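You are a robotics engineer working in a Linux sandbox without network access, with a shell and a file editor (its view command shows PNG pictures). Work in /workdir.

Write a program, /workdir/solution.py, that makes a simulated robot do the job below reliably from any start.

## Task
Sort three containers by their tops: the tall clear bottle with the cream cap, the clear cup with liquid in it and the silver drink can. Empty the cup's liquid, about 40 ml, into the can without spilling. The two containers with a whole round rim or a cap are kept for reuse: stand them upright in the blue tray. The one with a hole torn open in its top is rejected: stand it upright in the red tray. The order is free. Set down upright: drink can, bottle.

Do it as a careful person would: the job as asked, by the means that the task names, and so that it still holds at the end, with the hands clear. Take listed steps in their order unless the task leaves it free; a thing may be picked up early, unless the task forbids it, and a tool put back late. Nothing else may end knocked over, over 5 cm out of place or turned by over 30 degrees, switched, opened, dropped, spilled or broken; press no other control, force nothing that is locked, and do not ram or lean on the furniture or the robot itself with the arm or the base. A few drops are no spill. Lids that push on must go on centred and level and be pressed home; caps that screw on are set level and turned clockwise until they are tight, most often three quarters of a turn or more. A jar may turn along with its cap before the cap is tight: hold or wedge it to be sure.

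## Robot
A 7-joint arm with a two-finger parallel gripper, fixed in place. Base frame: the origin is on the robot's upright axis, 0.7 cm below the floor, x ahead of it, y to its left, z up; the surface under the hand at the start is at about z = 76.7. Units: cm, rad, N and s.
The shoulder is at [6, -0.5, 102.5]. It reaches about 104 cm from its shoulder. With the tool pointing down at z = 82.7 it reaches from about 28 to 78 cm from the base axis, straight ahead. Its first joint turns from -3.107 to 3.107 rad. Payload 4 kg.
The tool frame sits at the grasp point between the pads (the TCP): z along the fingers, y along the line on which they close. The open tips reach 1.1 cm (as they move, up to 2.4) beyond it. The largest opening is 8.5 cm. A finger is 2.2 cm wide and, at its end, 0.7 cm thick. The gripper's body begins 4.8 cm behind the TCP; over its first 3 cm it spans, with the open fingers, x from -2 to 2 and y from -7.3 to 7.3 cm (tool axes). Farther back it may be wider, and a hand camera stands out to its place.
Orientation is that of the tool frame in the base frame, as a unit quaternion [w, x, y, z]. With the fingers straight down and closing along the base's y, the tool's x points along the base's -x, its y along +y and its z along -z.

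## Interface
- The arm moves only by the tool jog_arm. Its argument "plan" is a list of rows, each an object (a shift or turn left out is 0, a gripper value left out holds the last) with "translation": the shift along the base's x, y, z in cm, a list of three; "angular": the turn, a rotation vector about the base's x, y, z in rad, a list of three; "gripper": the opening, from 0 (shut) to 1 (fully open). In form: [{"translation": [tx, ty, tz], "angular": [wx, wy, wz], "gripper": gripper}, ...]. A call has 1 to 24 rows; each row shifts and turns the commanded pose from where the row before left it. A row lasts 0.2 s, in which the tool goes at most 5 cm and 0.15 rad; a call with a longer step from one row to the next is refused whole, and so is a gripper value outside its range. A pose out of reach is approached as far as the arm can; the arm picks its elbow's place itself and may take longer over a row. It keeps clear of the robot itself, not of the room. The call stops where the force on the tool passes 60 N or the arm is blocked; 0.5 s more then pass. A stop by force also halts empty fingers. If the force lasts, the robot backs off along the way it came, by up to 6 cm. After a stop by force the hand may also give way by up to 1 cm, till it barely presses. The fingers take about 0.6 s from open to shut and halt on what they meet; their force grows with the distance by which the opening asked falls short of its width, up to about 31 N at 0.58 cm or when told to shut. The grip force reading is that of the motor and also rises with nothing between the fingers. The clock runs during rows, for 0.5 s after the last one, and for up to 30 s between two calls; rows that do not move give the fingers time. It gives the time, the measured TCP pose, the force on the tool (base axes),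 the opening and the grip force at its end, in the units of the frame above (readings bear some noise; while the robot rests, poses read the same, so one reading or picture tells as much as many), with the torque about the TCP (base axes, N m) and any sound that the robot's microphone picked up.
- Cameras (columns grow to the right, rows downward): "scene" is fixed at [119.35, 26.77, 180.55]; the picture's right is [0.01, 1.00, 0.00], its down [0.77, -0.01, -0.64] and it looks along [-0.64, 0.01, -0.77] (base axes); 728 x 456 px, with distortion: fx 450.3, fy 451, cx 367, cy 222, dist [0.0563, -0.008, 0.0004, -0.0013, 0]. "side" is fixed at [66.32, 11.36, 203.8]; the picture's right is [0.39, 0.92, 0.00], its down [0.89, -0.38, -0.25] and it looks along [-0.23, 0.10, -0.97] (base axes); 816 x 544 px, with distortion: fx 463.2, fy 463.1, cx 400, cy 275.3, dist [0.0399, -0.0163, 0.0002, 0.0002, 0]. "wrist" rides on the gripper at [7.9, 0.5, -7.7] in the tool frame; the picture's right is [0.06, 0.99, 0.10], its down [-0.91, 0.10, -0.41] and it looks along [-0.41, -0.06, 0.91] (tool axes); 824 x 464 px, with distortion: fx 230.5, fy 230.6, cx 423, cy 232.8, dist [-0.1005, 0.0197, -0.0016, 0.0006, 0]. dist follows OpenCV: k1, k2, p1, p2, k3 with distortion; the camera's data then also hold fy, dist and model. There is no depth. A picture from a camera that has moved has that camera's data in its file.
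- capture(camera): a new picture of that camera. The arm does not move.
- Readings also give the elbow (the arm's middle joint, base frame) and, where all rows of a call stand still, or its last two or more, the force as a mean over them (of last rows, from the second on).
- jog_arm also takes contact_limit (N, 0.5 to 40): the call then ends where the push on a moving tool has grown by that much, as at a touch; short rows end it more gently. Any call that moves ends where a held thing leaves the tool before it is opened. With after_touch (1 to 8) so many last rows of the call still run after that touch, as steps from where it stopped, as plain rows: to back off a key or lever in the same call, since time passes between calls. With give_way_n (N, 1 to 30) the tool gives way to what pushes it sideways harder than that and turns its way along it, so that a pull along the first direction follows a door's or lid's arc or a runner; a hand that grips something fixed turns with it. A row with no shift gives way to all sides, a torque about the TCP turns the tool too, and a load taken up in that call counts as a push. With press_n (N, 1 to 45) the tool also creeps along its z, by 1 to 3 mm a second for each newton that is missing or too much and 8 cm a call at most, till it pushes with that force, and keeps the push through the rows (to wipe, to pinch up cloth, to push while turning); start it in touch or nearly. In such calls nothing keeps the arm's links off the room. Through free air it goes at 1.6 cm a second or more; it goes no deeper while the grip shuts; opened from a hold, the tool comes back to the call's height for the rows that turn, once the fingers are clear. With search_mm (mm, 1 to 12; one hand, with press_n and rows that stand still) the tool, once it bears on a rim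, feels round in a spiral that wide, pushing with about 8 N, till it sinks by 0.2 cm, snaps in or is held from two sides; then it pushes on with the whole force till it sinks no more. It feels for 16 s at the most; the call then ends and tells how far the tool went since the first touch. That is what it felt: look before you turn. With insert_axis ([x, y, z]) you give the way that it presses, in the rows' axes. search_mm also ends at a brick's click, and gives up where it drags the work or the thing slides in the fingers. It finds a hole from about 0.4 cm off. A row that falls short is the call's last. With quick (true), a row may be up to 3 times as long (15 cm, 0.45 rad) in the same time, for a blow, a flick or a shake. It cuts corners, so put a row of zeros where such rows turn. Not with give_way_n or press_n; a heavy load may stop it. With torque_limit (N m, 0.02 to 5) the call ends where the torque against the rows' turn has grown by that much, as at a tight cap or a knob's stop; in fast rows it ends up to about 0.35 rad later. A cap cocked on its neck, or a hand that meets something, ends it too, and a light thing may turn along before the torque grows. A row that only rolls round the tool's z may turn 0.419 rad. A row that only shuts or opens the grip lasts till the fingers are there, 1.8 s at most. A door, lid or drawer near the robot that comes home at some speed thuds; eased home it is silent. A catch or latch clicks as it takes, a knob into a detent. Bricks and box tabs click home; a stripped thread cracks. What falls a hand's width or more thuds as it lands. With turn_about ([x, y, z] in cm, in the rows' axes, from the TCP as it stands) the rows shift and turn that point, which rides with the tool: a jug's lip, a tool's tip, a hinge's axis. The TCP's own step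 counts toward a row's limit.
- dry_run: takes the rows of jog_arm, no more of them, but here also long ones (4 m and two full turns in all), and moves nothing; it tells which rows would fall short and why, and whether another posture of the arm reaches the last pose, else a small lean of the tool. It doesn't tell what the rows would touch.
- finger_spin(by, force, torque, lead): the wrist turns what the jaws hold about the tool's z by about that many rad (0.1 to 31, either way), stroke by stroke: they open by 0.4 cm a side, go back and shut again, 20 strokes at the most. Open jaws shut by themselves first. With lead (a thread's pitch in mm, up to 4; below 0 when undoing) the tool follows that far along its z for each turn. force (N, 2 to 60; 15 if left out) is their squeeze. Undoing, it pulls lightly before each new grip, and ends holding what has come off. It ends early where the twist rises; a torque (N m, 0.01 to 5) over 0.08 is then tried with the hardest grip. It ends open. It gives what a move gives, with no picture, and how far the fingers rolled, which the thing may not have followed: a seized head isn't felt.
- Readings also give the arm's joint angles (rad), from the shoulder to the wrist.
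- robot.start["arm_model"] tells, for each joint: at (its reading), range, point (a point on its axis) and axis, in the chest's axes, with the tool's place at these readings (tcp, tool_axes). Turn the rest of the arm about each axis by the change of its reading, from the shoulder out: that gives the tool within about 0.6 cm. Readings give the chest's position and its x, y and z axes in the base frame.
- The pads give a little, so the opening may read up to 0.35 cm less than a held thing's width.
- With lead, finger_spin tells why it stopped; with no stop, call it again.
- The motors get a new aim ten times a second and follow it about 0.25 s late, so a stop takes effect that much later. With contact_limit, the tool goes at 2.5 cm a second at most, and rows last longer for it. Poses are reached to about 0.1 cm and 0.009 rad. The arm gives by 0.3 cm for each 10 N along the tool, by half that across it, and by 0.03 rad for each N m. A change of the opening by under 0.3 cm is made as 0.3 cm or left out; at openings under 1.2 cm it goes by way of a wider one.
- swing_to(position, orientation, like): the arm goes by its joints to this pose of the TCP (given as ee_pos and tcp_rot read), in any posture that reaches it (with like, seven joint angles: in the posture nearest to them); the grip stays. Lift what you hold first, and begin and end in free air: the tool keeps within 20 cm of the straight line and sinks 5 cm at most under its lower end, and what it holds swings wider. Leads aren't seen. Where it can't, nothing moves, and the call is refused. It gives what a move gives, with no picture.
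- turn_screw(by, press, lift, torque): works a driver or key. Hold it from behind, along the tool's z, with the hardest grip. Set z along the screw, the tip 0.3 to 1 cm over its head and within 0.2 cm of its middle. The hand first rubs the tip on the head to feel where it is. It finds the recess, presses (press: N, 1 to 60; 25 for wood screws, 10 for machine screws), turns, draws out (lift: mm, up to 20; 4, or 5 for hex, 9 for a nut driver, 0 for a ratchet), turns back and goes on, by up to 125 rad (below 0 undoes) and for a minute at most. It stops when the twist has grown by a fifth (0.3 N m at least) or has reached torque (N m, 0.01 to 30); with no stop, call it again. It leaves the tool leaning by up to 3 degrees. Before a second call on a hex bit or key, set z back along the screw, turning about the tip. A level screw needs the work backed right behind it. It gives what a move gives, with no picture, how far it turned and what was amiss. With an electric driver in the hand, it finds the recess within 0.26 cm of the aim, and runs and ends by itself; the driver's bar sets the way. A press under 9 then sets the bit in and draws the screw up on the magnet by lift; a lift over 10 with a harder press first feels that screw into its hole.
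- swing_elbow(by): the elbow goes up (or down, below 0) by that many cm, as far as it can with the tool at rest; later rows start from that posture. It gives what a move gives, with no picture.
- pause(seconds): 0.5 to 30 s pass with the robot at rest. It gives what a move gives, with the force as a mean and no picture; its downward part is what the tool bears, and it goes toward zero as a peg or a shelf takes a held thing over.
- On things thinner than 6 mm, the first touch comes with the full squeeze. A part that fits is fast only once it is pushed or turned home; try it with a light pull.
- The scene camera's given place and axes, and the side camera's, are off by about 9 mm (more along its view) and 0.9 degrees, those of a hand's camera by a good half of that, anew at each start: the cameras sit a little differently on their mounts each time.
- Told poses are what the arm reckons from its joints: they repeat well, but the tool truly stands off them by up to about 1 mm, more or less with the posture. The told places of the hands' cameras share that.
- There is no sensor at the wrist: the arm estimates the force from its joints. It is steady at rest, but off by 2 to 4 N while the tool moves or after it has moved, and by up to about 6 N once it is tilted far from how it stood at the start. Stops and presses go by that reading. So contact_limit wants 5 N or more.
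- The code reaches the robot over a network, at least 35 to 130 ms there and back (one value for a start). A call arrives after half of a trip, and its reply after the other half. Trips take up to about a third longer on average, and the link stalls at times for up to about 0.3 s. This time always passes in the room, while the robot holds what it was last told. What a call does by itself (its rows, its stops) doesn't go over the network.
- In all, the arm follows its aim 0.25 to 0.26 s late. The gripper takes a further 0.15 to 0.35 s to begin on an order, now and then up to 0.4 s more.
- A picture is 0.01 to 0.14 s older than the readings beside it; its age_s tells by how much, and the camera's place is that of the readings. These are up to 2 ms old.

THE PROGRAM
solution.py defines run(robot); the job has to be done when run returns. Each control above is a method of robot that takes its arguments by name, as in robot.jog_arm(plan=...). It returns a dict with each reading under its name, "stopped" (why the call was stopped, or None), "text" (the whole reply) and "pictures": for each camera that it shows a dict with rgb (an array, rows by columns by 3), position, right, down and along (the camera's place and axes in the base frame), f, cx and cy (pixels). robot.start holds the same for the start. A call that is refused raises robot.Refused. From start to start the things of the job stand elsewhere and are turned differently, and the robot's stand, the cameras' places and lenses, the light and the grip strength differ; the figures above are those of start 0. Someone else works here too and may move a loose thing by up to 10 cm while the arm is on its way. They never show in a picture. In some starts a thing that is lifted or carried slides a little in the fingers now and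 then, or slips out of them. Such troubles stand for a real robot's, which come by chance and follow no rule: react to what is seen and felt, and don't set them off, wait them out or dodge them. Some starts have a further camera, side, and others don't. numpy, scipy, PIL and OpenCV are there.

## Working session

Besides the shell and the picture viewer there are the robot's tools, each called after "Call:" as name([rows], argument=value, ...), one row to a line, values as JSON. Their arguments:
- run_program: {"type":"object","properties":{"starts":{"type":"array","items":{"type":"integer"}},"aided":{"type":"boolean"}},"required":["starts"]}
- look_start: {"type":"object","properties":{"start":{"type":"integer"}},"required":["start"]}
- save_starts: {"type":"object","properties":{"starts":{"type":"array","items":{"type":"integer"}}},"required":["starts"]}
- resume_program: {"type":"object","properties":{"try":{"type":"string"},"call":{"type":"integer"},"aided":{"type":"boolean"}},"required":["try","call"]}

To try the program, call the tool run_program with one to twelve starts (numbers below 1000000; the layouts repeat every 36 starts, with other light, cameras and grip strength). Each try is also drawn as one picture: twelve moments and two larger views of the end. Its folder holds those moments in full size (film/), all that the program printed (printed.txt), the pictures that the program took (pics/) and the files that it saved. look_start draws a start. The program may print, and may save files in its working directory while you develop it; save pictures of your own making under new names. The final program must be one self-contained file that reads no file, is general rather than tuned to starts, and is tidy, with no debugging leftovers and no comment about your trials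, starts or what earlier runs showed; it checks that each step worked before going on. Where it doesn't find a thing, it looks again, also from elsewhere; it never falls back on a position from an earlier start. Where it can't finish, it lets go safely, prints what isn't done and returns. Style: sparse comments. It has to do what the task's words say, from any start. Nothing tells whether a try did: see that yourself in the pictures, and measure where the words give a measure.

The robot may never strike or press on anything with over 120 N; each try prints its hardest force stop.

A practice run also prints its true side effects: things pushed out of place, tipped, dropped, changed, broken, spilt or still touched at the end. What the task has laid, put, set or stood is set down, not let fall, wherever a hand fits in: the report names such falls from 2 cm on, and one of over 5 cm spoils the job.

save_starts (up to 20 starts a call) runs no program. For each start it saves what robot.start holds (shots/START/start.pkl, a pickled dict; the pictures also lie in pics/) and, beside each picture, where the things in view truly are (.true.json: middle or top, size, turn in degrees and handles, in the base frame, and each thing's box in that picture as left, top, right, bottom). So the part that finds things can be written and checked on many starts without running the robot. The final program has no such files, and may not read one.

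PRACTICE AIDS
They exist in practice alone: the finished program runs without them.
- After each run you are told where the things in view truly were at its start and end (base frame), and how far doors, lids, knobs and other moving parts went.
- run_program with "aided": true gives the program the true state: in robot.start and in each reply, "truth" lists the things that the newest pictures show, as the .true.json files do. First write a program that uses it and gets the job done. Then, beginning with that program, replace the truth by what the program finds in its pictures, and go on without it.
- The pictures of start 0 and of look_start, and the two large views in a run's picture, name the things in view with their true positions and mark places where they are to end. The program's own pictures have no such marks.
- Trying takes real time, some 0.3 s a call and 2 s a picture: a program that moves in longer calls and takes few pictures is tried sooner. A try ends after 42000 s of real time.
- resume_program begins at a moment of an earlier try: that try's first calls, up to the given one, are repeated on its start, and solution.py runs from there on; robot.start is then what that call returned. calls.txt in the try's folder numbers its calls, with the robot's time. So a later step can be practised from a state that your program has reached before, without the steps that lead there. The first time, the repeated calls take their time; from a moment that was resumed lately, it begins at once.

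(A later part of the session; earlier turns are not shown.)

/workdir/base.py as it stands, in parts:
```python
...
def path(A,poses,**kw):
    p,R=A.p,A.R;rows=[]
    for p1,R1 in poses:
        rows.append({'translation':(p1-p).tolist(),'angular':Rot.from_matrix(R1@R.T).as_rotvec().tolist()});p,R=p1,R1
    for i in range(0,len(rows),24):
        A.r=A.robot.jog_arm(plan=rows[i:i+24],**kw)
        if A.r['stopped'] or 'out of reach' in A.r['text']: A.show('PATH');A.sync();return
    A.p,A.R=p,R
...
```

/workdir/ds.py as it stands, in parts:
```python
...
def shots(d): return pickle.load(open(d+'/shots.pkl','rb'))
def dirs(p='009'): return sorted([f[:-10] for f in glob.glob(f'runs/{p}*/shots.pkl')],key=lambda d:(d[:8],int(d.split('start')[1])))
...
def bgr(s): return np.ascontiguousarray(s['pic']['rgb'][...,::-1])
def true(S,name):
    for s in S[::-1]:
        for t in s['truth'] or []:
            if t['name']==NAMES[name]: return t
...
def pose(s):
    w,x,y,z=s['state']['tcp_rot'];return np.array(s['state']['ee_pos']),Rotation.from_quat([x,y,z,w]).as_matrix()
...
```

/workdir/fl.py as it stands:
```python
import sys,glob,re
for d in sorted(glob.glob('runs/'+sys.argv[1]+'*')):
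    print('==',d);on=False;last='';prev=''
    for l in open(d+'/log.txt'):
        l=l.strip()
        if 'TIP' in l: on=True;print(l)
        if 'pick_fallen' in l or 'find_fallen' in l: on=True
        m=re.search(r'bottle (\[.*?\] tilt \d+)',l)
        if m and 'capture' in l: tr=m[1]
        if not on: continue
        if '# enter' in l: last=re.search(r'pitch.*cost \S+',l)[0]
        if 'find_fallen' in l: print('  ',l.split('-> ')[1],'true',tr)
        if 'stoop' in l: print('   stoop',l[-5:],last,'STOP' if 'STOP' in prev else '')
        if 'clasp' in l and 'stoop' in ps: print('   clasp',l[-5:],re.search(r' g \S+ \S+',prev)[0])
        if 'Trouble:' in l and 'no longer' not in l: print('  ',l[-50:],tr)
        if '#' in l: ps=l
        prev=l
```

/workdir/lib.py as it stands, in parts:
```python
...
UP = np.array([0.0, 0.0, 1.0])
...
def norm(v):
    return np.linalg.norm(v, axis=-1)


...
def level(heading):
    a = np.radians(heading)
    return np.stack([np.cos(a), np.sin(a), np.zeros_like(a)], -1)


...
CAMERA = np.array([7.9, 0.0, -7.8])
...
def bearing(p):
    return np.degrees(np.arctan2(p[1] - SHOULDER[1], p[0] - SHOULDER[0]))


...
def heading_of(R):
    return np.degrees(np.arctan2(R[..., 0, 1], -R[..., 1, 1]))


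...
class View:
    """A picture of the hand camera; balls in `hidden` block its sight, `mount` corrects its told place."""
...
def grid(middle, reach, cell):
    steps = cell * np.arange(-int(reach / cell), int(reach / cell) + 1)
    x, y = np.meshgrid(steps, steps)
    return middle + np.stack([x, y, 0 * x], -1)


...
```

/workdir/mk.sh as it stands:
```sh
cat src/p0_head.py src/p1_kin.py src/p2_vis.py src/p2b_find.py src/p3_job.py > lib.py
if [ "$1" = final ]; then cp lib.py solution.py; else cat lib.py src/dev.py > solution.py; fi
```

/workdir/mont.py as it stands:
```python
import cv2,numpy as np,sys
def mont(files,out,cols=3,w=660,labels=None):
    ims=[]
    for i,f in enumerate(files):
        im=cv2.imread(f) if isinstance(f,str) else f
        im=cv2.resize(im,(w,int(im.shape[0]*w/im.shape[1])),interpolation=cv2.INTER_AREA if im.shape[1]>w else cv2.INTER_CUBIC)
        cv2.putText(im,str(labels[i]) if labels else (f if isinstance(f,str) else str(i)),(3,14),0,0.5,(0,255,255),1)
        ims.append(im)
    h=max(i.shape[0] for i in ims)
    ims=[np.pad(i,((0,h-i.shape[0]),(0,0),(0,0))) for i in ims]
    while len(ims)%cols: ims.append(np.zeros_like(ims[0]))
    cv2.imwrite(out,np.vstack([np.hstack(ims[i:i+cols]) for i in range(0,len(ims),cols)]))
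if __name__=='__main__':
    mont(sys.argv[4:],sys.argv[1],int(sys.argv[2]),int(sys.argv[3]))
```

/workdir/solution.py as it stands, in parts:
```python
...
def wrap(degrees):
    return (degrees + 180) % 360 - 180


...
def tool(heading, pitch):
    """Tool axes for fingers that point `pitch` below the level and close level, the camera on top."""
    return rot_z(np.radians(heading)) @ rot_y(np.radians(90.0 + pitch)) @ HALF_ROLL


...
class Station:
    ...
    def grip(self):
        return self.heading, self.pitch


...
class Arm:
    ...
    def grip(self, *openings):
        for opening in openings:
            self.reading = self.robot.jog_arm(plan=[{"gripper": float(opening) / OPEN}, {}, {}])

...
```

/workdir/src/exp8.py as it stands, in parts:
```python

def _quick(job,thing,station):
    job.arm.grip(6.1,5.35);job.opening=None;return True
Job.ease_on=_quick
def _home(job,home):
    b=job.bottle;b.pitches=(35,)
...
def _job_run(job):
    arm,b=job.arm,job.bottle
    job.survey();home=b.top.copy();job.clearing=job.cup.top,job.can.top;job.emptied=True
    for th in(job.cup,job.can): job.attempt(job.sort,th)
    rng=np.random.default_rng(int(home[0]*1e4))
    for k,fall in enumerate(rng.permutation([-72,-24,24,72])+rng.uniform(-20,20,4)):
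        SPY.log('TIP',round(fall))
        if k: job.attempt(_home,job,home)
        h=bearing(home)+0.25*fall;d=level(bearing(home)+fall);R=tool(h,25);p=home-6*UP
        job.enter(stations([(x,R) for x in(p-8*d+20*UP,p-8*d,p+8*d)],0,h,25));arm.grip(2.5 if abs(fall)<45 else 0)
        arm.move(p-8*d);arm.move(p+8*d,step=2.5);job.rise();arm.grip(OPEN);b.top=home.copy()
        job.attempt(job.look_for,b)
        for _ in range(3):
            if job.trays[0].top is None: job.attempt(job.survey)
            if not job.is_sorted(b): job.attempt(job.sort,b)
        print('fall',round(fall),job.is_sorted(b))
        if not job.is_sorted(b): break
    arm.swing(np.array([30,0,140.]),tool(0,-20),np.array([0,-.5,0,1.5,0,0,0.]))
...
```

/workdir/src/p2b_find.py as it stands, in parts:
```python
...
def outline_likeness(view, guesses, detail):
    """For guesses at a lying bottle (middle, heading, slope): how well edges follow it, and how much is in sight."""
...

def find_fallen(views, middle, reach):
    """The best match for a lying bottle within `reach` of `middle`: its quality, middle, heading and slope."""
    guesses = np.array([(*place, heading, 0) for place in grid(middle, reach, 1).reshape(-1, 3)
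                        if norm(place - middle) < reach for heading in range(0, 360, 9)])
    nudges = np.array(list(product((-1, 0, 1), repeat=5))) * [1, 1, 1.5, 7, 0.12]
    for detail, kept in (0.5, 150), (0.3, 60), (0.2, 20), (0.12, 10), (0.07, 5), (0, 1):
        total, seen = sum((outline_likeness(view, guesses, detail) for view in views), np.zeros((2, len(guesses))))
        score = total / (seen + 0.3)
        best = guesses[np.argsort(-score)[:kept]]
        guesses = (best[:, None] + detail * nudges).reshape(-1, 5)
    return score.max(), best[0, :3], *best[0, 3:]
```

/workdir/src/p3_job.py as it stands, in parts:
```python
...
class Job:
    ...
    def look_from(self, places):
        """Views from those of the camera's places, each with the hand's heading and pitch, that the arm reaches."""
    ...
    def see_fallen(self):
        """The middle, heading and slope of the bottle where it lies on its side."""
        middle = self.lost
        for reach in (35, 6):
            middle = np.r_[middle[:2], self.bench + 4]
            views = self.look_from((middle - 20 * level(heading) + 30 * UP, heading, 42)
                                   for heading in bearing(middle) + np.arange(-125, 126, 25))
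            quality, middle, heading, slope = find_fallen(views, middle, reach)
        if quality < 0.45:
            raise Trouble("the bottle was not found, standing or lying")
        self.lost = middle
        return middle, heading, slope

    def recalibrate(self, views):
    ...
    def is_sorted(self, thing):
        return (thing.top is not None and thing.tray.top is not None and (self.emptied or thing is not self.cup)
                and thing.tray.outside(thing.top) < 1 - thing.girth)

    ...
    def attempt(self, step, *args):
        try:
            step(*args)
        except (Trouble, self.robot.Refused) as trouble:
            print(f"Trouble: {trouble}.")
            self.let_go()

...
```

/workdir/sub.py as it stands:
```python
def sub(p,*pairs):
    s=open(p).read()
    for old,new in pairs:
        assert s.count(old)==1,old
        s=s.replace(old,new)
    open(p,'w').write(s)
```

Call:
run_program(starts=[1,6,28,13], aided=true)

```text
start 1: the program ran to its end; ended at 546 s after 247 calls; force stops 0; side effects: alcohol bottle tipped; picture: runs/050_start1/film.png
truly, at the start (base frame, cm): alcohol dipping cup middle [33.8, -10.6, 79.8], turned -61.0 degrees; empty drink can middle [31.4, 10.3, 84.1], turned -31.0 degrees; blue sorting tray middle [39.1, 28.9, 78.8], turned 179.0 degrees; red sorting tray middle [27.2, 62.6, 78.8], turned -125.0 degrees; alcohol bottle middle [81.9, 17.2, 86.4], turned -157.0 degrees
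truly, at the end (base frame, cm): alcohol dipping cup middle [39.1, 24.4, 80.2], turned -26.0 degrees; empty drink can middle [27.1, 62.5, 84.5], turned -12.0 degrees; blue sorting tray middle [39.1, 28.9, 78.8], turned 179.0 degrees; red sorting tray middle [27.2, 62.6, 78.8], turned -125.0 degrees; alcohol bottle middle [90.1, 25.9, 82.2], turned 126.0 degrees
truly, parts that move: heating plate switch turns from -11 (shut) to 11 (open) degrees: -11 at the start, -11 to -11 on the way, -11 at the end; power strip switch turns from -11 (shut) to 11 (open) degrees: -11 at the start, -11 to -11 on the way, -11 at the end; pliers handle turns from 0 (shut) to 32 (open) degrees: -0 at the start, -0 to -0 on the way, -0 at the end; tweezer leaf turns from 0 (shut) to 4 (open) degrees: -0 at the start, -0 to -0 on the way, -0 at the end; soldering iron switch turns from -11 (shut) to 11 (open) degrees: -11 at the start, -11 to -11 on the way, -11 at the end; mouse wheel turns from -1440 (shut) to 1440 (open) degrees: 0 at the start, 0 to 0 on the way, 0 at the end; right mouse button turns from 0 (shut) to 1 (open) degrees: -0 at the start, -0 to -0 on the way, -0 at the end; parts scale tare button slides from 0 (shut) to 2 (open) mm: -0 at the start, -0 to -0 on the way, -0 at the end
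Trouble: the bottle is no longer where it stood.
Trouble: the bottle was not found, standing or lying.
Trouble: the bottle was not found, standing or lying.
Trouble: the bottle was not found, standing or lying.
fall 32 False

start 6: the program ran to its end; ended at 1560 s after 710 calls; force stops 0; side effects: none; picture: runs/050_start6/film.png
truly, at the start (base frame, cm): alcohol dipping cup middle [41.1, 7.5, 79.8], turned -104.0 degrees; empty drink can middle [39.2, 19.3, 84.0], turned 37.0 degrees; blue sorting tray middle [45.3, 41.7, 78.7], turned -23.0 degrees; red sorting tray middle [35.3, 70.2, 78.7], turned 127.0 degrees; alcohol bottle middle [84.5, 20.6, 86.3], turned -156.0 degrees; grey heating plate plug middle [53.1, 20.5, 79.9], turned 0.0 degrees; grey USB plug middle [60.9, 20.5, 84.0], turned 0.0 degrees
truly, at the end (base frame, cm): alcohol dipping cup middle [43.4, 37.6, 80.2], turned -101.0 degrees; empty drink can middle [35.2, 70.0, 84.4], turned 42.0 degrees; blue sorting tray middle [45.3, 41.7, 78.7], turned -23.0 degrees; red sorting tray middle [35.3, 70.2, 78.7], turned 127.0 degrees; alcohol bottle middle [47.3, 46.0, 85.5], turned -55.0 degrees
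truly, parts that move: heating plate switch turns from -11 (shut) to 11 (open) degrees: -11 at the start, -11 to -11 on the way, -11 at the end; power strip switch turns from -11 (shut) to 11 (open) degrees: -11 at the start, -11 to -11 on the way, -11 at the end; tweezer leaf turns from 0 (shut) to 4 (open) degrees: -0 at the start, -0 to -0 on the way, -0 at the end; pliers handle turns from 0 (shut) to 32 (open) degrees: -0 at the start, -0 to -0 on the way, -0 at the end; soldering iron switch turns from -11 (shut) to 11 (open) degrees: -11 at the start, -11 to -11 on the way, -11 at the end; parts scale tare button slides from 0 (shut) to 2 (open) mm: -0 at the start, -0 to -0 on the way, -0 at the end; left mouse button turns from 0 (shut) to 1 (open) degrees: -0 at the start, -0 to -0 on the way, -0 at the end; mouse wheel turns from -1440 (shut) to 1440 (open) degrees: 0 at the start, 0 to 0 on the way, 0 at the end
Trouble: the can slipped out of the fingers.
Trouble: the bottle is no longer where it stood.
fall 7 True
Trouble: the bottle is no longer where it stood.
fall 91 True
Trouble: the bottle is no longer where it stood.
fall -27 True
Trouble: the bottle is no longer where it stood.
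fall -90 True

start 28: the program ran to its end; ended at 415 s after 202 calls; force stops 0; side effects: alcohol bottle tipped; picture: runs/050_start28/film.png
truly, at the start (base frame, cm): alcohol dipping cup middle [44.0, 2.9, 79.1], turned 28.0 degrees; empty drink can middle [44.3, 15.9, 83.4], turned -119.0 degrees; blue sorting tray middle [38.0, 44.3, 78.1], turned -138.0 degrees; red sorting tray middle [33.7, 72.3, 78.1], turned -57.0 degrees; alcohol bottle middle [88.1, 28.4, 85.7], turned -151.0 degrees
truly, at the end (base frame, cm): alcohol dipping cup middle [41.1, 41.1, 79.5], turned 49.0 degrees; empty drink can middle [44.5, 15.8, 83.4], turned -119.0 degrees; blue sorting tray middle [38.0, 44.3, 78.1], turned -138.0 degrees; red sorting tray middle [33.7, 72.3, 78.1], turned -57.0 degrees; alcohol bottle middle [96.7, 36.4, 81.4], turned 151.0 degrees
truly, parts that move: heating plate switch turns from -11 (shut) to 11 (open) degrees: -11 at the start, -11 to -11 on the way, -11 at the end; power strip switch turns from -11 (shut) to 11 (open) degrees: -11 at the start, -11 to -11 on the way, -11 at the end; tweezer leaf turns from 0 (shut) to 4 (open) degrees: -0 at the start, -0 to -0 on the way, -0 at the end; soldering iron switch turns from -11 (shut) to 11 (open) degrees: -11 at the start, -11 to -11 on the way, -11 at the end; parts scale tare button slides from 0 (shut) to 2 (open) mm: -0 at the start, -0 to -0 on the way, -0 at the end
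Trouble: the can slipped out of the fingers.
Trouble: the bottle is no longer where it stood.
Trouble: the arm found no way there.
Trouble: the arm found no way there.
fall 38 False

start 13: the program ran to its end; ended at 638 s after 330 calls; force stops 0; side effects: alcohol bottle tipped; drink can broken; rinse cup was dropped, not set down; picture: runs/050_start13/film.png
truly, at the start (base frame, cm): alcohol dipping cup middle [4.3, -22.6, 79.6], turned -64.0 degrees; empty drink can middle [9.0, -33.7, 83.9], turned -81.0 degrees; blue sorting tray middle [28.0, -26.9, 78.6], turned 176.0 degrees; red sorting tray middle [60.0, -22.7, 78.6], turned 13.0 degrees; alcohol bottle middle [21.7, -79.6, 86.2], turned 119.0 degrees; grey heating plate plug middle [18.8, -48.3, 79.8], turned -85.0 degrees; grey USB plug middle [19.5, -56.1, 83.9], turned -85.0 degrees; white charging lead middle [10.7, -57.1, 81.0]; grey heating plate cord middle [-7.5, -51.0, 77.4]; power strip switch middle [19.1, -52.4, 79.5], turned to -11.0 degrees (shut -11.0, open 11.0); white phone charger middle [19.5, -56.1, 80.9], turned -85.0 degrees; white charging plug middle [-2.4, -58.1, 77.0], turned 4.0 degrees; yellow power strip middle [19.3, -53.9, 78.0], turned -85.0 degrees; black iron plug middle [19.8, -59.7, 79.8], turned -85.0 degrees; blue test phone middle [-10.1, -58.7, 77.0], turned 5.0 degrees
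truly, at the end (base frame, cm): alcohol dipping cup middle [4.6, -23.4, 79.6], turned -73.0 degrees; empty drink can middle [9.0, -33.8, 83.9], turned -81.0 degrees; blue sorting tray middle [28.0, -26.9, 78.6], turned 176.0 degrees; red sorting tray middle [60.0, -22.7, 78.6], turned 13.0 degrees; alcohol bottle middle [28.2, -88.7, 81.9], turned -127.0 degrees
truly, parts that move: power strip switch turns from -11 (shut) to 11 (open) degrees: -11 at the start, -11 to -11 on the way, -11 at the end; pliers handle turns from 0 (shut) to 32 (open) degrees: -0 at the start, -0 to -0 on the way, -0 at the end; tweezer leaf turns from 0 (shut) to 4 (open) degrees: -0 at the start, -0 to -0 on the way, -0 at the end; soldering iron switch turns from -11 (shut) to 11 (open) degrees: -11 at the start, -11 to -11 on the way, -11 at the end; heating plate switch turns from -11 (shut) to 11 (open) degrees: -11 at the start, -11 to -11 on the way, -11 at the end; left mouse button turns from 0 (shut) to 1 (open) degrees: -0 at the start, -0 to -0 on the way, -0 at the end; right mouse button turns from 0 (shut) to 1 (open) degrees: -0 at the start, -0 to -0 on the way, -0 at the end
Trouble: the cup slipped out of the fingers.
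Trouble: the can slipped out of the fingers.
Trouble: the bottle is no longer where it stood.
fall -77 True
Trouble: the bottle is no longer where it stood.
Trouble: the arm found no way there.
Trouble: the arm found no way there.
Trouble: the arm found no way there.
fall 33 False
```

```bash
cd /workdir && python3 fl.py 050
```

```text
== runs/050_start1
# TIP 32
   [0.41, [91.76, -15.1, 82.02], 88.67, -0.1] true [90.1, 25.9, 82.2] tilt 85
   [0.25, [97.56, -17.6, 80.72], 75.85, -0.13] true [90.1, 25.9, 82.2] tilt 85
   ouble: the bottle was not found, standing or lying [90.1, 25.9, 82.2] tilt 85
   [0.41, [92.33, -15.62, 81.36], 92.24, -0.02] true [90.1, 25.9, 82.2] tilt 85
   [0.27, [98.06, -17.72, 79.97], 75.01, -0.12] true [90.1, 25.9, 82.2] tilt 85
   ouble: the bottle was not found, standing or lying [90.1, 25.9, 82.2] tilt 85
   [0.41, [91.69, -15.25, 82.1], 89.65, -0.09] true [90.1, 25.9, 82.2] tilt 85
   [0.25, [97.56, -18.0, 80.31], 76.94, -0.06] true [90.1, 25.9, 82.2] tilt 85
   ouble: the bottle was not found, standing or lying [90.1, 25.9, 82.2] tilt 85
== runs/050_start13
# TIP -77
   [0.59, [6.63, -74.02, 80.25], 202.24, -0.02] true [7.5, -73.6, 80.3] tilt 88
   [0.56, [6.93, -73.72, 80.86], 201.5, -0.04] true [7.5, -73.6, 80.3] tilt 88
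   stoop  True pitch 15 cost 2.47 
   clasp  True  g 3.16 44.9
# TIP 33
   [0.62, [28.58, -89.41, 81.91], 305.44, 0.04] true [28.2, -88.7, 81.9] tilt 86
   [0.63, [28.71, -89.42, 81.91], 303.9, 0.03] true [28.2, -88.7, 81.9] tilt 86
   <run_path>.Trouble: the arm found no way there [28.2, -88.7, 81.9] tilt 86
   [0.63, [28.64, -89.35, 82.14], 304.39, 0.02] true [28.2, -88.7, 81.9] tilt 86
   [0.64, [28.57, -89.23, 82.21], 304.6, 0.02] true [28.2, -88.7, 81.9] tilt 86
   <run_path>.Trouble: the arm found no way there [28.2, -88.7, 81.9] tilt 86
   [0.63, [28.57, -89.24, 82.32], 304.95, 0.02] true [28.2, -88.7, 81.9] tilt 86
   [0.63, [28.77, -89.49, 81.85], 303.9, 0.04] true [28.2, -88.7, 81.9] tilt 86
   <run_path>.Trouble: the arm found no way there [28.2, -88.7, 81.9] tilt 86
== runs/050_start28
# TIP 38
   [0.44, [95.83, 35.56, 81.0], 223.6, -0.07] true [96.7, 36.4, 81.4] tilt 84
   [0.67, [97.08, 36.86, 81.81], 41.6, 0.04] true [96.7, 36.4, 81.4] tilt 84
   <run_path>.Trouble: the arm found no way there [96.7, 36.4, 81.4] tilt 84
   [0.68, [97.16, 36.94, 81.74], 41.6, 0.03] true [96.7, 36.4, 81.4] tilt 84
   [0.69, [97.26, 36.94, 81.63], 41.11, 0.04] true [96.7, 36.4, 81.4] tilt 84
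   <run_path>.Trouble: the arm found no way there [96.7, 36.4, 81.4] tilt 84
== runs/050_start6
# TIP 7
   [0.62, [95.3, 22.13, 82.12], 9.0, 0.04] true [94.6, 22.1, 82.0] tilt 85
   [0.66, [95.23, 22.06, 82.22], 9.0, 0.03] true [94.6, 22.1, 82.0] tilt 85
   stoop  True pitch -45 cost 3.41 
   clasp  True  g 6.53 17.5
   stoop False pitch -45 cost 3.48 STOP
   [0.67, [39.82, 13.61, 79.99], 98.16, -0.03] true [39.9, 12.9, 80.0] tilt 90
   [0.65, [39.82, 13.56, 80.06], 98.3, -0.03] true [39.9, 12.9, 80.0] tilt 90
   stoop  True pitch 15 cost 0.75 
   clasp  True  g 3.2 20.0
# TIP 91
   [0.6, [68.87, 24.5, 81.83], 115.6, 0.01] true [69.2, 23.8, 81.7] tilt 87
   [0.61, [68.87, 24.37, 81.86], 114.9, 0.01] true [69.2, 23.8, 81.7] tilt 87
   stoop  True pitch 15 cost 0.97 
   clasp  True  g 3.17 19.7
# TIP -27
   [0.57, [96.18, 20.63, 81.77], 1.89, -0.03] true [95.1, 20.7, 81.9] tilt 89
   [0.65, [95.98, 20.63, 81.67], 2.59, -0.03] true [95.1, 20.7, 81.9] tilt 89
   stoop  True pitch -45 cost 3.30 
   clasp  True  g 6.53 18.5
   stoop  True pitch -45 cost 3.36 STOP
   [0.65, [40.03, 13.53, 80.17], 78.06, -0.04] true [39.9, 12.7, 80.0] tilt 90
   [0.66, [40.08, 13.46, 80.09], 78.55, -0.03] true [39.9, 12.7, 80.0] tilt 90
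   stoop  True pitch 15 cost 1.01 
   clasp  True  g 3.2 19.4
# TIP -90
   [0.61, [78.17, 6.7, 80.09], 286.95, -0.04] true [77.8, 7.5, 80.2] tilt 89
   [0.55, [78.05, 6.75, 80.24], 287.09, -0.01] true [77.8, 7.5, 80.2] tilt 89
   stoop  True pitch 15 cost 2.01 
   clasp  True  g 3.17 19.1
```

```bash
cd /workdir && python3 - <<'E'
from sub import sub
sub('src/p2b_find.py',
('''def find_fallen(views, middle, reach):
    """The best match for a lying bottle within `reach` of `middle`: its quality, middle, heading and slope."""
    guesses = np.array([(*place, heading, 0) for place in grid(middle, reach, 1).reshape(-1, 3)
                        if norm(place - middle) < reach for heading in range(0, 360, 9)])
''','''def find_fallen(views, foot, reach):
    """The best match for a bottle lying within `reach` of `foot`, on the bench or on clutter, and its quality."""
    places = [place + rise * UP for place in grid(foot, reach, 1).reshape(-1, 3) if norm(place - foot) < reach
              for rise in (3.5, 4.6, 5.7)]
    guesses = np.array([(*place, heading, 0) for place in places for heading in range(0, 360, 9)])
'''),("    return score.max(), best[0, :3], *best[0, 3:]","    return best[0], score.max()"),
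("(0.5, 150), (0.3, 60)","(0.5, 200), (0.3, 100)"))
sub('src/p3_job.py',
("""        middle = self.lost
        for reach in (35, 6):
            middle = np.r_[middle[:2], self.bench + 4]
            views = self.look_from((middle - 20 * level(heading) + 30 * UP, heading, 42)
                                   for heading in bearing(middle) + np.arange(-125, 126, 25))
            quality, middle, heading, slope = find_fallen(views, middle, reach)
""","""        match = self.lost
        for reach in (32, 8):
            foot = np.r_[match[:2], self.bench]
            views = self.look_from((foot - 20 * level(heading) + 34 * UP, heading, 42)
                                   for heading in bearing(foot) + np.arange(-125, 126, 25))
            match, quality = find_fallen(views, foot, reach)
"""),("""        self.lost = middle
        return middle, heading, slope
""","""        self.lost = match[:3]
        return match[:3], *match[3:]
"""))
E
sh mk.sh; cat > ly6.py <<'E'
from ds import *
import sys,re,itertools,lib
def search(views,foot,reach,c):
    places=[place+rise*UP for place in grid(foot,reach,1).reshape(-1,3) if norm(place-foot)<reach for rise in(3.5,4.6,5.7)]
    g=np.array([(*p,h,0) for p in places for h in range(0,360,9)]);nud=np.array(list(product((-1,0,1),repeat=5)))*[1,1,1.5,7,.12];o=[]
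    for detail,kept in(.5,200),(.3,100),(.2,20),(.12,10),(.07,5),(0,1):
        t,s=sum(outline_likeness(v,g,detail) for v in views);sc=t/(s+PRIOR);od=np.argsort(-sc);ok=norm(g[od,:2]-c[:2])<2
        if detail>.15 or not detail:o.append('#%d %.2f/%.2f'%(ok.argmax(),sc[od][ok].max(initial=0),sc[od][~ok].max(initial=0)))
        b=g[od[:kept]];g=(b[:,None]+detail*nud).reshape(-1,5)
    return o
PRIOR=float(sys.argv[2])
for d in dirs(sys.argv[1]):
    S=shots(d);bench=true(S,'blue tray')['foot_top_z'][0];seen=[]
    for k,grp in itertools.groupby(enumerate(S),key=lambda x:x[1]['tag']):
        grp=list(grp)
        if k!='look_from' or grp[0][0]<20: continue
        G=[s for _,s in grp];hs=np.unwrap([heading_of(pose(s)[1]) for s in G],period=360)
        n=1+np.argmax(np.r_[np.diff(hs),-1]<0);G=G[:n];t=true(S[:grp[-1][0]+1],'bottle');c=np.array(t['centre'])
        if n<2 or any(norm(c-x)<1 for x in seen): continue
        seen.append(c)
        p,R=pose(G[0]);foot=p+R@CAMERA+20*level(hs[0]);foot[2]=bench
        V=[View(s['pic'],s['hidden'],s['mount']) for s in G];t0=time.time()
        print(d[5:],n,'off %.0f z %.1f'%(norm((c-foot)[:2]),c[2]-bench),*search(V,foot,32,c),'%.0fs'%(time.time()-t0),flush=True)
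E
python3 ly6.py '0[45][890]' 0.3
```

```text
048_start23 5 off 16 z 3.7 #0 0.38/0.38 #0 0.53/0.41 #0 0.60/0.41 #0 0.61/0.00 15s
049_start23 5 off 18 z 4.7 #0 0.51/0.37 #0 0.61/0.41 #0 0.68/0.00 #0 0.69/0.00 15s
049_start29 5 off 10 z 4.7 #0 0.40/0.36 #0 0.61/0.42 #0 0.63/0.00 #0 0.61/0.00 15s
050_start1 5 off 12 z 5.4 #0 0.35/0.33 #0 0.54/0.40 #0 0.59/0.43 #0 0.61/0.00 15s
050_start6 5 off 45 z 3.3 #0 0.00/0.34 #0 0.00/0.53 #0 0.00/0.59 #0 0.00/0.62 16s
050_start6 5 off 15 z 5.0 #19 0.30/0.34 #0 0.55/0.44 #0 0.61/0.44 #0 0.61/0.00 14s
050_start6 5 off 15 z 3.5 #0 0.43/0.36 #0 0.53/0.43 #0 0.63/0.43 #0 0.61/0.00 15s
050_start13 5 off 15 z 3.7 #0 0.43/0.34 #0 0.57/0.38 #0 0.60/0.39 #0 0.59/0.00 14s
050_start13 5 off 11 z 5.3 #0 0.39/0.33 #0 0.53/0.38 #0 0.59/0.41 #0 0.63/0.00 14s
050_start28 5 off 25 z 5.3 #3 0.36/0.39 #0 0.54/0.44 #0 0.58/0.44 #0 0.59/0.00 14s
```

```bash
cd /workdir && python3 - <<'E'
from sub import sub
sub('src/p3_job.py',("quality < 0.45","quality < 0.49"))
sub('src/exp8.py',("""def _quick(job,thing,station):
    job.arm.grip(6.1,5.35);job.opening=None;return True
Job.ease_on=_quick
""",""),
("for th in(job.cup,job.can): job.attempt(job.sort,th)","for th in(job.cup,job.can)*3:\n        if not job.is_sorted(th): job.attempt(job.sort,th)"),
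("rng.permutation([-72,-24,24,72])+rng.uniform(-20,20,4)","wrap(rng.permutation([-100,-40,40,100,180])+rng.uniform(-28,28,5))"),
("h=bearing(home)+0.25*fall;d=level(bearing(home)+fall);R=tool(h,25);p=home-6*UP","h=bearing(home)+0.32*fall;d=level(bearing(home)+fall);R=tool(h,25);p=home-6*UP+(abs(fall)>110)*2.5*level(h)"))
E
sh mk.sh && cat src/exp8.py >> solution.py; python3 - <<'E'
import sys;sys.path.insert(0,'/workdir')
from sub import sub
sub('/workdir/fl.py',("if 'find_fallen' in l: print('  ',l.split('-> ')[1],'true',tr)","if 'find_fallen' in l:\n            n+=1\n            if n%2==0: print('  ',q1,l.split('-> ')[1].replace(' ',''),'true',tr.replace(', ',','))\n            q1=l[-5:-1]"),("on=False;last=''","on=False;n=0;last=''"),
("'STOP' if 'STOP' in prev else '')","'STOP' if 'STOP' in prev else '',end='')"))
E
```

```text
(no output)
```

Call:
run_program(starts=[1,28,13,25], aided=true)

```text
start 1: the program crashed; ended at 706 s after 376 calls; force stops 0; side effects: none; picture: runs/051_start1/film.png
truly, at the start (base frame, cm): alcohol dipping cup middle [33.8, -10.6, 79.8], turned -61.0 degrees; empty drink can middle [31.4, 10.3, 84.1], turned -31.0 degrees; blue sorting tray middle [39.1, 28.9, 78.8], turned 179.0 degrees; red sorting tray middle [27.2, 62.6, 78.8], turned -125.0 degrees; alcohol bottle middle [81.9, 17.2, 86.4], turned -157.0 degrees
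truly, at the end (base frame, cm): alcohol dipping cup middle [39.2, 24.3, 80.2], turned -26.0 degrees; empty drink can middle [27.2, 62.6, 84.5], turned -20.0 degrees; blue sorting tray middle [39.1, 28.9, 78.8], turned 179.0 degrees; red sorting tray middle [27.2, 62.6, 78.8], turned -125.0 degrees; alcohol bottle middle [81.9, 17.2, 86.4], turned 166.0 degrees; bottle cap middle [81.9, 17.2, 94.6], turned 166.0 degrees; long blue tablet board middle [81.7, 21.2, 78.1], turned -91.0 degrees; jack flex board middle [85.9, 20.8, 78.2], turned -73.0 degrees; grey phone board middle [74.0, 14.8, 78.2], turned -91.0 degrees; graphite foil scrap middle [88.4, 21.0, 78.1], its own corners [[87.4, 22.0, 78.0], [87.7, 19.8, 78.0], [89.3, 20.1, 78.0], [89.0, 22.2, 78.0]], 100% lying open; black antenna flex middle [81.6, 25.1, 78.1], turned -92.0 degrees; small blue contact board middle [75.8, 24.5, 78.3], turned -98.0 degrees; bent steel strip middle [85.4, 25.8, 78.1], turned -91.0 degrees; cream side rail middle [71.8, 19.8, 78.1], turned -93.0 degrees; grey phone chassis middle [93.2, 22.1, 78.8], turned -81.0 degrees; dark green phone board middle [70.6, 16.9, 78.1], turned -91.0 degrees
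truly, parts that move: heating plate switch turns from -11 (shut) to 11 (open) degrees: -11 at the start, -11 to -11 on the way, -11 at the end; power strip switch turns from -11 (shut) to 11 (open) degrees: -11 at the start, -11 to -11 on the way, -11 at the end; pliers handle turns from 0 (shut) to 32 (open) degrees: -0 at the start, -0 to -0 on the way, -0 at the end; tweezer leaf turns from 0 (shut) to 4 (open) degrees: -0 at the start, -0 to -0 on the way, -0 at the end; soldering iron switch turns from -11 (shut) to 11 (open) degrees: -11 at the start, -11 to -11 on the way, -11 at the end; mouse wheel turns from -1440 (shut) to 1440 (open) degrees: 0 at the start, 0 to 0 on the way, 0 at the end; right mouse button turns from 0 (shut) to 1 (open) degrees: -0 at the start, -0 to -0 on the way, -0 at the end; parts scale tare button slides from 0 (shut) to 2 (open) mm: -0 at the start, -0 to -0 on the way, -0 at the end
Trouble: the bottle is no longer where it stood.
fall 86 True
Traceback (most recent call last):
  File "solution.py", line 1328, in run
    try:_run(SPY)
        ~~~~^^^^^
  File "solution.py", line 1260, in run
    Job(robot).run()
    ~~~~~~~~~~~~~~^^
  File "solution.py", line 1349, in _job_run
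    job.enter(stations([(x,R) for x in(p-8*d+20*UP,p-8*d,p+8*d)],0,h,25));arm.grip(2.5 if abs(fall)<45 else 0)
    ~~~~~~~~~^^^^^^^^^^^^^^^^^^^^^^^^^^^^^^^^^^^^^^^^^^^^^^^^^^^^^^^^^^^^
  File "solution.py", line 1306, in w
    r=fn(*a,**k)
  File "solution.py", line 881, in enter
    raise Trouble("the arm found no way there")
<run_path>.Trouble: the arm found no way there

start 28: the program ran to its end; ended at 1186 s after 605 calls; force stops 0; side effects: none; picture: runs/051_start28/film.png
truly, at the start (base frame, cm): alcohol dipping cup middle [44.0, 2.9, 79.1], turned 28.0 degrees; empty drink can middle [44.3, 15.9, 83.4], turned -119.0 degrees; blue sorting tray middle [38.0, 44.3, 78.1], turned -138.0 degrees; red sorting tray middle [33.7, 72.3, 78.1], turned -57.0 degrees; alcohol bottle middle [88.1, 28.4, 85.7], turned -151.0 degrees
truly, at the end (base frame, cm): alcohol dipping cup middle [40.6, 40.8, 79.5], turned 51.0 degrees; empty drink can middle [33.6, 72.7, 83.8], turned -103.0 degrees; blue sorting tray middle [37.7, 44.0, 78.1], turned -137.0 degrees; red sorting tray middle [33.7, 72.3, 78.1], turned -57.0 degrees; alcohol bottle middle [34.0, 47.0, 84.9], turned -104.0 degrees
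truly, parts that move: heating plate switch turns from -11 (shut) to 11 (open) degrees: -11 at the start, -11 to -11 on the way, -11 at the end; power strip switch turns from -11 (shut) to 11 (open) degrees: -11 at the start, -11 to -11 on the way, -11 at the end; tweezer leaf turns from 0 (shut) to 4 (open) degrees: -0 at the start, -0 to -0 on the way, -0 at the end; soldering iron switch turns from -11 (shut) to 11 (open) degrees: -11 at the start, -11 to -11 on the way, -11 at the end; parts scale tare button slides from 0 (shut) to 2 (open) mm: -0 at the start, -0 to -0 on the way, -0 at the end; pliers handle turns from 0 (shut) to 32 (open) degrees: -0 at the start, -0 to -0 on the way, -0 at the end; left mouse button turns from 0 (shut) to 1 (open) degrees: -0 at the start, -0 to -0 on the way, -0 at the end; mouse wheel turns from -1440 (shut) to 1440 (open) degrees: 0 at the start, 0 to 0 on the way, 0 at the end
Trouble: the bottle is no longer where it stood.
fall -52 True
Trouble: the bottle slipped out of the fingers.
Trouble: the bottle is no longer where it stood.
Trouble: the bottle was not found, standing or lying.
Trouble: the bottle was not found, standing or lying.
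Trouble: the bottle was not found, standing or lying.
fall -86 False

start 13: the program ran to its end; ended at 1392 s after 704 calls; force stops 0; side effects: grey chassis was pushed out of place; antenna clip was pushed out of place; picture: runs/051_start13/film.png
truly, at the start (base frame, cm): alcohol dipping cup middle [4.3, -22.6, 79.6], turned -64.0 degrees; empty drink can middle [9.0, -33.7, 83.9], turned -81.0 degrees; blue sorting tray middle [28.0, -26.9, 78.6], turned 176.0 degrees; red sorting tray middle [60.0, -22.7, 78.6], turned 13.0 degrees; alcohol bottle middle [21.7, -79.6, 86.2], turned 119.0 degrees; grey heating plate plug middle [18.8, -48.3, 79.8], turned -85.0 degrees; grey USB plug middle [19.5, -56.1, 83.9], turned -85.0 degrees; white charging lead middle [10.7, -57.1, 81.0]; grey heating plate cord middle [-7.5, -51.0, 77.4]; power strip switch middle [19.1, -52.4, 79.5], turned to -11.0 degrees (shut -11.0, open 11.0); white phone charger middle [19.5, -56.1, 80.9], turned -85.0 degrees; white charging plug middle [-2.4, -58.1, 77.0], turned 4.0 degrees; yellow power strip middle [19.3, -53.9, 78.0], turned -85.0 degrees; black iron plug middle [19.8, -59.7, 79.8], turned -85.0 degrees; blue test phone middle [-10.1, -58.7, 77.0], turned 5.0 degrees
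truly, at the end (base frame, cm): alcohol dipping cup middle [27.7, -31.4, 80.0], turned -41.0 degrees; empty drink can middle [60.1, -22.5, 84.3], turned -48.0 degrees; blue sorting tray middle [28.0, -26.9, 78.6], turned 176.0 degrees; red sorting tray middle [60.0, -22.7, 78.6], turned 13.0 degrees; alcohol bottle middle [4.2, -35.3, 85.0], turned -82.0 degrees
truly, parts that move: power strip switch turns from -11 (shut) to 11 (open) degrees: -11 at the start, -11 to -11 on the way, -11 at the end; pliers handle turns from 0 (shut) to 32 (open) degrees: -0 at the start, -0 to -0 on the way, -0 at the end; tweezer leaf turns from 0 (shut) to 4 (open) degrees: -0 at the start, -0 to -0 on the way, -0 at the end; soldering iron switch turns from -11 (shut) to 11 (open) degrees: -11 at the start, -11 to -11 on the way, -11 at the end; heating plate switch turns from -11 (shut) to 11 (open) degrees: -11 at the start, -11 to -11 on the way, -11 at the end; right mouse button turns from 0 (shut) to 1 (open) degrees: -0 at the start, -0 to -0 on the way, -0 at the end; mouse wheel turns from -1440 (shut) to 1440 (open) degrees: 0 at the start, 0 to 0 on the way, 0 at the end; left mouse button turns from 0 (shut) to 1 (open) degrees: -0 at the start, -0 to -0 on the way, -0 at the end
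fall -20 True
Trouble: the bottle is no longer where it stood.
fall -106 True
Trouble: the bottle is no longer where it stood.
Trouble: the arm found no way there.
Trouble: the bottle is no longer where it stood.
Trouble: the blue tray is no longer where it stood.
fall 27 False

start 25: the program crashed; ended at 877 s after 445 calls; force stops 0; side effects: none; picture: runs/051_start25/film.png
truly, at the start (base frame, cm): alcohol dipping cup middle [20.5, -32.4, 79.9], turned 67.0 degrees; empty drink can middle [33.2, -24.8, 84.2], turned 174.0 degrees; blue sorting tray middle [47.6, -10.0, 78.9], turned 49.0 degrees; red sorting tray middle [69.3, 16.6, 78.9], turned -160.0 degrees; alcohol bottle middle [73.6, -52.7, 86.5], turned 156.0 degrees; grey heating plate cord middle [33.1, -47.2, 77.7]; brown power strip cord middle [17.8, -56.6, 77.5]
truly, at the end (base frame, cm): alcohol dipping cup middle [51.3, -13.2, 80.3], turned 134.0 degrees; empty drink can middle [69.4, 16.4, 84.6], turned -118.0 degrees; blue sorting tray middle [47.6, -10.0, 78.9], turned 49.0 degrees; red sorting tray middle [69.3, 16.6, 78.9], turned -160.0 degrees; alcohol bottle middle [73.6, -52.8, 86.5], turned 34.0 degrees; bottle cap middle [73.6, -52.8, 94.7], turned 34.0 degrees; jack flex board middle [78.3, -52.7, 78.3], turned -134.0 degrees; long blue tablet board middle [76.4, -49.8, 78.2], turned -138.0 degrees; earpiece speaker middle [76.7, -57.7, 78.3], turned -174.0 degrees; antenna clip middle [76.5, -59.4, 78.2], turned -104.0 degrees; graphite foil scrap middle [80.8, -54.8, 78.2], its own corners [[80.8, -53.4, 78.1], [79.5, -55.2, 78.1], [80.7, -56.2, 78.1], [82.1, -54.4, 78.1]], 100% lying open; grey phone board middle [66.5, -48.6, 78.3],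 turned -138.0 degrees; black precision screwdriver middle [75.4, -44.7, 78.6], turned -153.0 degrees; black antenna flex middle [79.1, -47.1, 78.2], turned -139.0 degrees; small blue contact board middle [73.2, -43.4, 78.4], turned -147.0 degrees; bent steel strip middle [82.5, -49.4, 78.2], turned -138.0 degrees
truly, parts that move: heating plate switch turns from -11 (shut) to 11 (open) degrees: -11 at the start, -11 to -11 on the way, -11 at the end; power strip switch turns from -11 (shut) to 11 (open) degrees: -11 at the start, -11 to -11 on the way, -11 at the end; pliers handle turns from 0 (shut) to 32 (open) degrees: 0 at the start, 0 to 0 on the way, 0 at the end; tweezer leaf turns from 0 (shut) to 4 (open) degrees: -0 at the start, -0 to -0 on the way, -0 at the end; soldering iron switch turns from -11 (shut) to 11 (open) degrees: -11 at the start, -11 to -11 on the way, -11 at the end; mouse wheel turns from -1440 (shut) to 1440 (open) degrees: 0 at the start, 0 to 0 on the way, 0 at the end; left mouse button turns from 0 (shut) to 1 (open) degrees: -0 at the start, -0 to -0 on the way, -0 at the end; right mouse button turns from 0 (shut) to 1 (open) degrees: -0 at the start, -0 to -0 on the way, -0 at the end
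Trouble: the bottle is no longer where it stood.
fall -53 True
Traceback (most recent call last):
  File "solution.py", line 1328, in run
    try:_run(SPY)
        ~~~~^^^^^
  File "solution.py", line 1260, in run
    Job(robot).run()
    ~~~~~~~~~~~~~~^^
  File "solution.py", line 1349, in _job_run
    job.enter(stations([(x,R) for x in(p-8*d+20*UP,p-8*d,p+8*d)],0,h,25));arm.grip(2.5 if abs(fall)<45 else 0)
    ~~~~~~~~~^^^^^^^^^^^^^^^^^^^^^^^^^^^^^^^^^^^^^^^^^^^^^^^^^^^^^^^^^^^^
  File "solution.py", line 1306, in w
    r=fn(*a,**k)
  File "solution.py", line 881, in enter
    raise Trouble("the arm found no way there")
<run_path>.Trouble: the arm found no way there
```

```bash
cd /workdir && python3 fl.py 051
```

```text
== runs/051_start1
# TIP 86
   0.69 [[76.91,27.57,81.67,123.41,0.06],0.69] true [77.3,26.9,81.9] tilt 87
   stoop  True pitch 15 cost 0.95    clasp  True  g 3.2 44.9
# TIP 162
== runs/051_start13
# TIP -20
# TIP -106
   0.61 [[10.81,-72.96,80.21,162.0,-0.14],0.62] true [11.5,-73.1,80.4] tilt 97
   stoop  True pitch 35 cost 1.32    clasp  True  g 3.16 50.7
# TIP 27
   0.61 [[25.97,-91.76,82.21,291.4,0.05],0.66] true [25.8,-91.1,81.9] tilt 85
   stoop  True pitch -45 cost 3.70    clasp  True  g 6.26 10.3
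   <run_path>.Trouble: the arm found no way there [25.8, -91.1, 81.9] tilt 85
   0.69 [[15.54,-80.96,80.83,293.11,0.0],0.71] true [15.3,-80.4,80.5] tilt 87
   stoop  True pitch -35 cost 2.92    clasp False  g 6.19 9.8
   0.72 [[15.54,-80.96,80.86,292.2,0.0],0.72] true [15.3,-80.4,80.4] tilt 87
   stoop  True pitch -25 cost 3.31    clasp  True  g 6.26 8.4
   stoop False pitch -25 cost 6.74 STOP   0.58 [[4.22,-35.45,79.91,67.76,-0.02],0.58] true [4.1,-36.2,79.9] tilt 90
   stoop  True pitch 15 cost 2.00    clasp  True  g 3.2 50.3
== runs/051_start25
# TIP -53
   0.56 [[61.21,-62.37,80.48,256.8,-0.06],0.57] true [61.6,-61.5,80.3] tilt 90
   stoop  True pitch -25 cost 2.85    clasp  True  g 6.41 9.5
   stoop False pitch -25 cost 4.76 STOP   0.62 [[26.83,-28.11,80.66,192.05,-0.03],0.63] true [27.5,-27.9,80.2] tilt 90
   stoop  True pitch 25 cost 1.24    clasp  True  g 3.19 18.3
# TIP -173
== runs/051_start28
# TIP -52
   0.61 [[86.74,9.39,79.85,310.55,-0.05],0.61] true [86.2,9.9,79.9] tilt 90
   stoop  True pitch -25 cost 2.83    clasp  True  g 6.51 16.8
   stoop False pitch -25 cost 3.69 STOP   0.66 [[43.58,9.31,79.73,268.25,-0.04],0.64] true [43.7,10.0,79.5] tilt 90
   stoop  True pitch 15 cost 0.63    clasp  True  g 3.2 21.1
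# TIP -86
   th>.Trouble: the bottle slipped out of the fingers [32.1, 45.0, 84.9] tilt 0
   0.45 [[63.53,25.18,78.8,179.09,0.13],0.35] true [34.0,47.0,84.9] tilt 0
   ouble: the bottle was not found, standing or lying [34.0, 47.0, 84.9] tilt 0
   0.47 [[63.48,25.63,80.0,182.1,-0.05],0.32] true [34.0,47.0,84.9] tilt 0
   ouble: the bottle was not found, standing or lying [34.0, 47.0, 84.9] tilt 0
    0.5 [[63.58,25.4,78.98,180.84,0.11],0.35] true [34.0,47.0,84.9] tilt 0
   ouble: the bottle was not found, standing or lying [34.0, 47.0, 84.9] tilt 0
```

```bash
cd /workdir && L=runs/051_start13/log.txt; n=$(grep -n "found no way" $L | head -1 | cut -d: -f1); sed -n "$((n-34)),$((n-10))p" $L | cut -c1-230; echo ....; tail -42 $L | grep -v "^  File\|^    \|pause" | cut -c1-170 | head -24; python3 - <<'E'
from ds import *
S=shots('runs/051_start13');k=[i for i,s in enumerate(S) if s['tag']=='inspect blue tray'][-2]
def m(s):
    v=View(s['pic'],s['hidden'],s['mount']);im=bgr(s).copy();im[v.clear==0]//=2;im[v.clear==0,2]+=60;return im
mont([m(s) for s in (S[k-2],S[k-1],S[k],S[k+1])],'tmp_b.png',2,600,[s['tag'] for s in (S[k-2],S[k-1],S[k],S[k+1])])
E
```

```text
462 swing_to 838.5 [15.35, -62.5, 99.43] F [0.0, -0.9, 2.0] g 8.53 0.1 q [-1.23, 0.46, 0.48, 1.81, 1.8, -0.53, -1.61]  
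463 swing_to 840.5 [10.16, -63.84, 99.47] F [-1.0, 0.5, 1.5] g 8.53 0.0 q [-1.74, 0.52, 0.06, 1.69, 1.95, -0.67, -1.41]  
   # enter [] -> station turn 32 pitch 42 cost 0.00 q[-1.78, 0.52, 0.0, 1.69, 1.98, -0.64, -1.43]
465 capture look_from
466 swing_to 844.1 [4.63, -70.11, 99.41] F [1.1, 1.5, 2.2] g 8.53 0.1 q [-1.89, 0.89, 0.07, 0.97, 2.21, -1.3, -1.44]  
   # enter [] -> station turn 62 pitch 42 cost 0.00 q[-1.92, 0.89, 0.0, 0.97, 2.26, -1.27, -1.46]
468 capture look_from
   # find_fallen [] -> [[26.04, -91.93, 82.0, 291.4, 0.07], 0.61]
469 swing_to 864.6 [22.16, -87.63, 99.45] F [-2.8, -0.7, 1.7] g 8.53 0.1 q [-1.36, 0.96, 0.27, 1.2, 0.92, -0.48, -0.88]  
470 swing_to 868.7 [30.36, -72.94, 99.42] F [-3.3, -1.3, 0.4] g 8.53 0.1 q [-1.03, 0.78, 0.03, 1.2, 0.88, 0.69, -1.32]  
   # enter [] -> station turn -31 pitch 42 cost 0.00 q[-1.04, 0.78, 0.0, 1.2, 0.9, 0.7, -1.32]
472 capture look_from
473 swing_to 871.4 [24.85, -73.76, 99.44] F [-1.4, -0.2, -0.4] g 8.53 0.1 q [-1.38, 0.72, -0.3, 1.31, 0.97, 0.56, -1.06]  
474 swing_to 872.9 [21.9, -72.89, 99.49] F [-1.8, -0.5, 0.2] g 8.53 0.1 q [-1.66, 0.7, -0.52, 1.48, 1.11, 0.33, -0.91]  
   # enter [] -> station turn 0 pitch 42 cost 0.18 q[-1.71, 0.7, -0.6, 1.49, 1.17, 0.37, -0.95]
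476 capture look_from
477 swing_to 879.2 [14.22, -76.4, 99.46] F [0.6, 1.8, 2.0] g 8.53 0.0 q [-1.7, 0.78, -0.06, 1.2, 2.3, -0.68, -1.85]  
   # enter [] -> station turn 31 pitch 42 cost 0.00 q[-1.67, 0.78, 0.0, 1.2, 2.24, -0.7, -1.82]
479 capture look_from
   # find_fallen [] -> [[25.97, -91.76, 82.21, 291.4, 0.05], 0.66]
480 swing_to 885.4 [20.71, -75.15, 110.56] F [-1.6, -0.3, 0.8] g 8.53 0.0 q [-1.41, 0.62, 0.22, 1.14, 2.37, -0.74, -2.45]  
   # enter [] -> station turn 88 pitch -45 cost 3.70 q[-1.37, 0.63, 0.3, 1.14, 2.29, -0.76, -2.42]
482 jog_arm 886.6 [20.7, -75.15, 110.52] F [-1.6, -0.2, 0.8] g 8.53 0.1 q [-1.41, 0.62, 0.22, 1.14, 2.37, -0.74, -2.45]  
483 jog_arm 893.2 [22.35, -83.34, 101.23] F [-2.5, 0.9, 2.5] g 8.53 0.1 q [-1.41, 0.9, 0.24, 0.9, 2.28, -0.71, -2.43]  
484 jog_arm 897.2 [23.17, -87.65, 96.4] F [-0.8, 0.7, 1.9] g 8.53 0.0 q [-1.41, 1.08, 0.28, 0.68, 2.27, -0.74, -2.49]  
....
678 swing_to 1349.8 [33.06, -4.09, 110.71] F [-4.0, -0.6, 0.8] g 3.2 49.5 q [1.19, 0.59, 0.85, 1.85, -2.53, -1.7, 0.87]  
   # enter [] -> station turn -61 pitch 15 cost 2.23 q[1.21, 0.63, 0.9, 1.83, -2.56, -1.67, 0.91]
681 capture place bottle bottle [32.9, -4.7, 102.2] tilt 0 yaw -35.0 rel [-0.2, -0.6, -8.5]
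   # find_tray ['blue tray[28.02, -26.78, 80.54] h86'] -> None
682 swing_to 1353.0 [23.46, 3.39, 110.69] F [-0.9, 1.0, -0.6] g 3.2 49.5 q [1.56, 0.35, 0.41, 2.09, -2.58, -1.86, 0.5]  
   # enter [] -> station turn -97 pitch 15 cost 3.71 q[1.58, 0.36, 0.45, 2.08, -2.58, -1.85, 0.52]
685 capture inspect blue tray bottle [23.6, 2.7, 102.2] tilt 1 yaw -8.0 rel [0.1, -0.7, -8.5]
686 jog_arm 1356.2 [33.21, 3.26, 110.68] F [-1.4, 0.9, -0.7] g 3.2 50.0 q [1.14, 0.6, 0.56, 1.7, -2.56, -1.9, 0.76]  
688 capture inspect blue tray bottle [33.0, 2.7, 102.2] tilt 0 yaw -33.0 rel [-0.2, -0.6, -8.5]
   # find_tray ['blue tray[28.02, -26.78, 80.54] h86'] -> None
   # inspect ['blue trayNone h86'] -> []
   # TROUBLE Traceback (most recent call last):
<run_path>.Trouble: the blue tray is no longer where it stood

689 jog_arm 1358.4 [33.19, 3.27, 110.67] F [-1.3, 1.2, -0.7] g 3.2 50.1 q [1.13, 0.6, 0.56, 1.7, -2.57, -1.9, 0.76]  
690 swing_to 1362.9 [4.82, -35.12, 110.74] F [-2.0, -0.3, -1.2] g 3.2 50.0 q [-0.33, 0.32, 0.47, 2.14, -2.08, -1.48, 0.72]  
   # enter [] -> station turn -60 pitch 15 cost 1.27 q[-0.34, 0.34, 0.45, 2.12, -2.08, -1.48, 0.72]
692 jog_arm 1368.6 [4.81, -35.09, 98.23] F [-2.3, -0.4, -0.3] g 3.2 50.0 q [-0.38, 0.66, 0.44, 2.25, -2.09, -1.19, 0.38]  
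693 jog_arm 1372.3 [4.84, -35.1, 93.54] F [-1.9, -1.3, 0.3] g 3.2 49.7 q [-0.4, 0.8, 0.42, 2.26, -2.08, -1.1, 0.26] STOP stopped in row 16: the force on the tool changed 
   # touch_down [] -> 0.28
694 jog_arm 1373.7 [4.84, -35.1, 93.53] F [-2.1, -1.5, -0.4] g 3.94 0.2 q [-0.4, 0.8, 0.42, 2.26, -2.08, -1.1, 0.26]  
695 jog_arm 1375.6 [4.84, -35.1, 93.54] F [-2.1, -1.4, -0.4] g 8.53 0.0 q [-0.4, 0.8, 0.42, 2.26, -2.08, -1.1, 0.26]  
696 jog_arm 1377.7 [4.83, -35.12, 103.55] F [-1.0, -1.4, -0.8] g 8.53 0.1 q [-0.35, 0.5, 0.47, 2.22, -2.09, -1.3, 0.53]  
697 jog_arm 1378.9 [4.82, -35.12, 103.52] F [-1.0, -1.4, -0.9] g 8.53 0.0 q [-0.35, 0.51, 0.47, 2.22, -2.09, -1.3, 0.53]  
```

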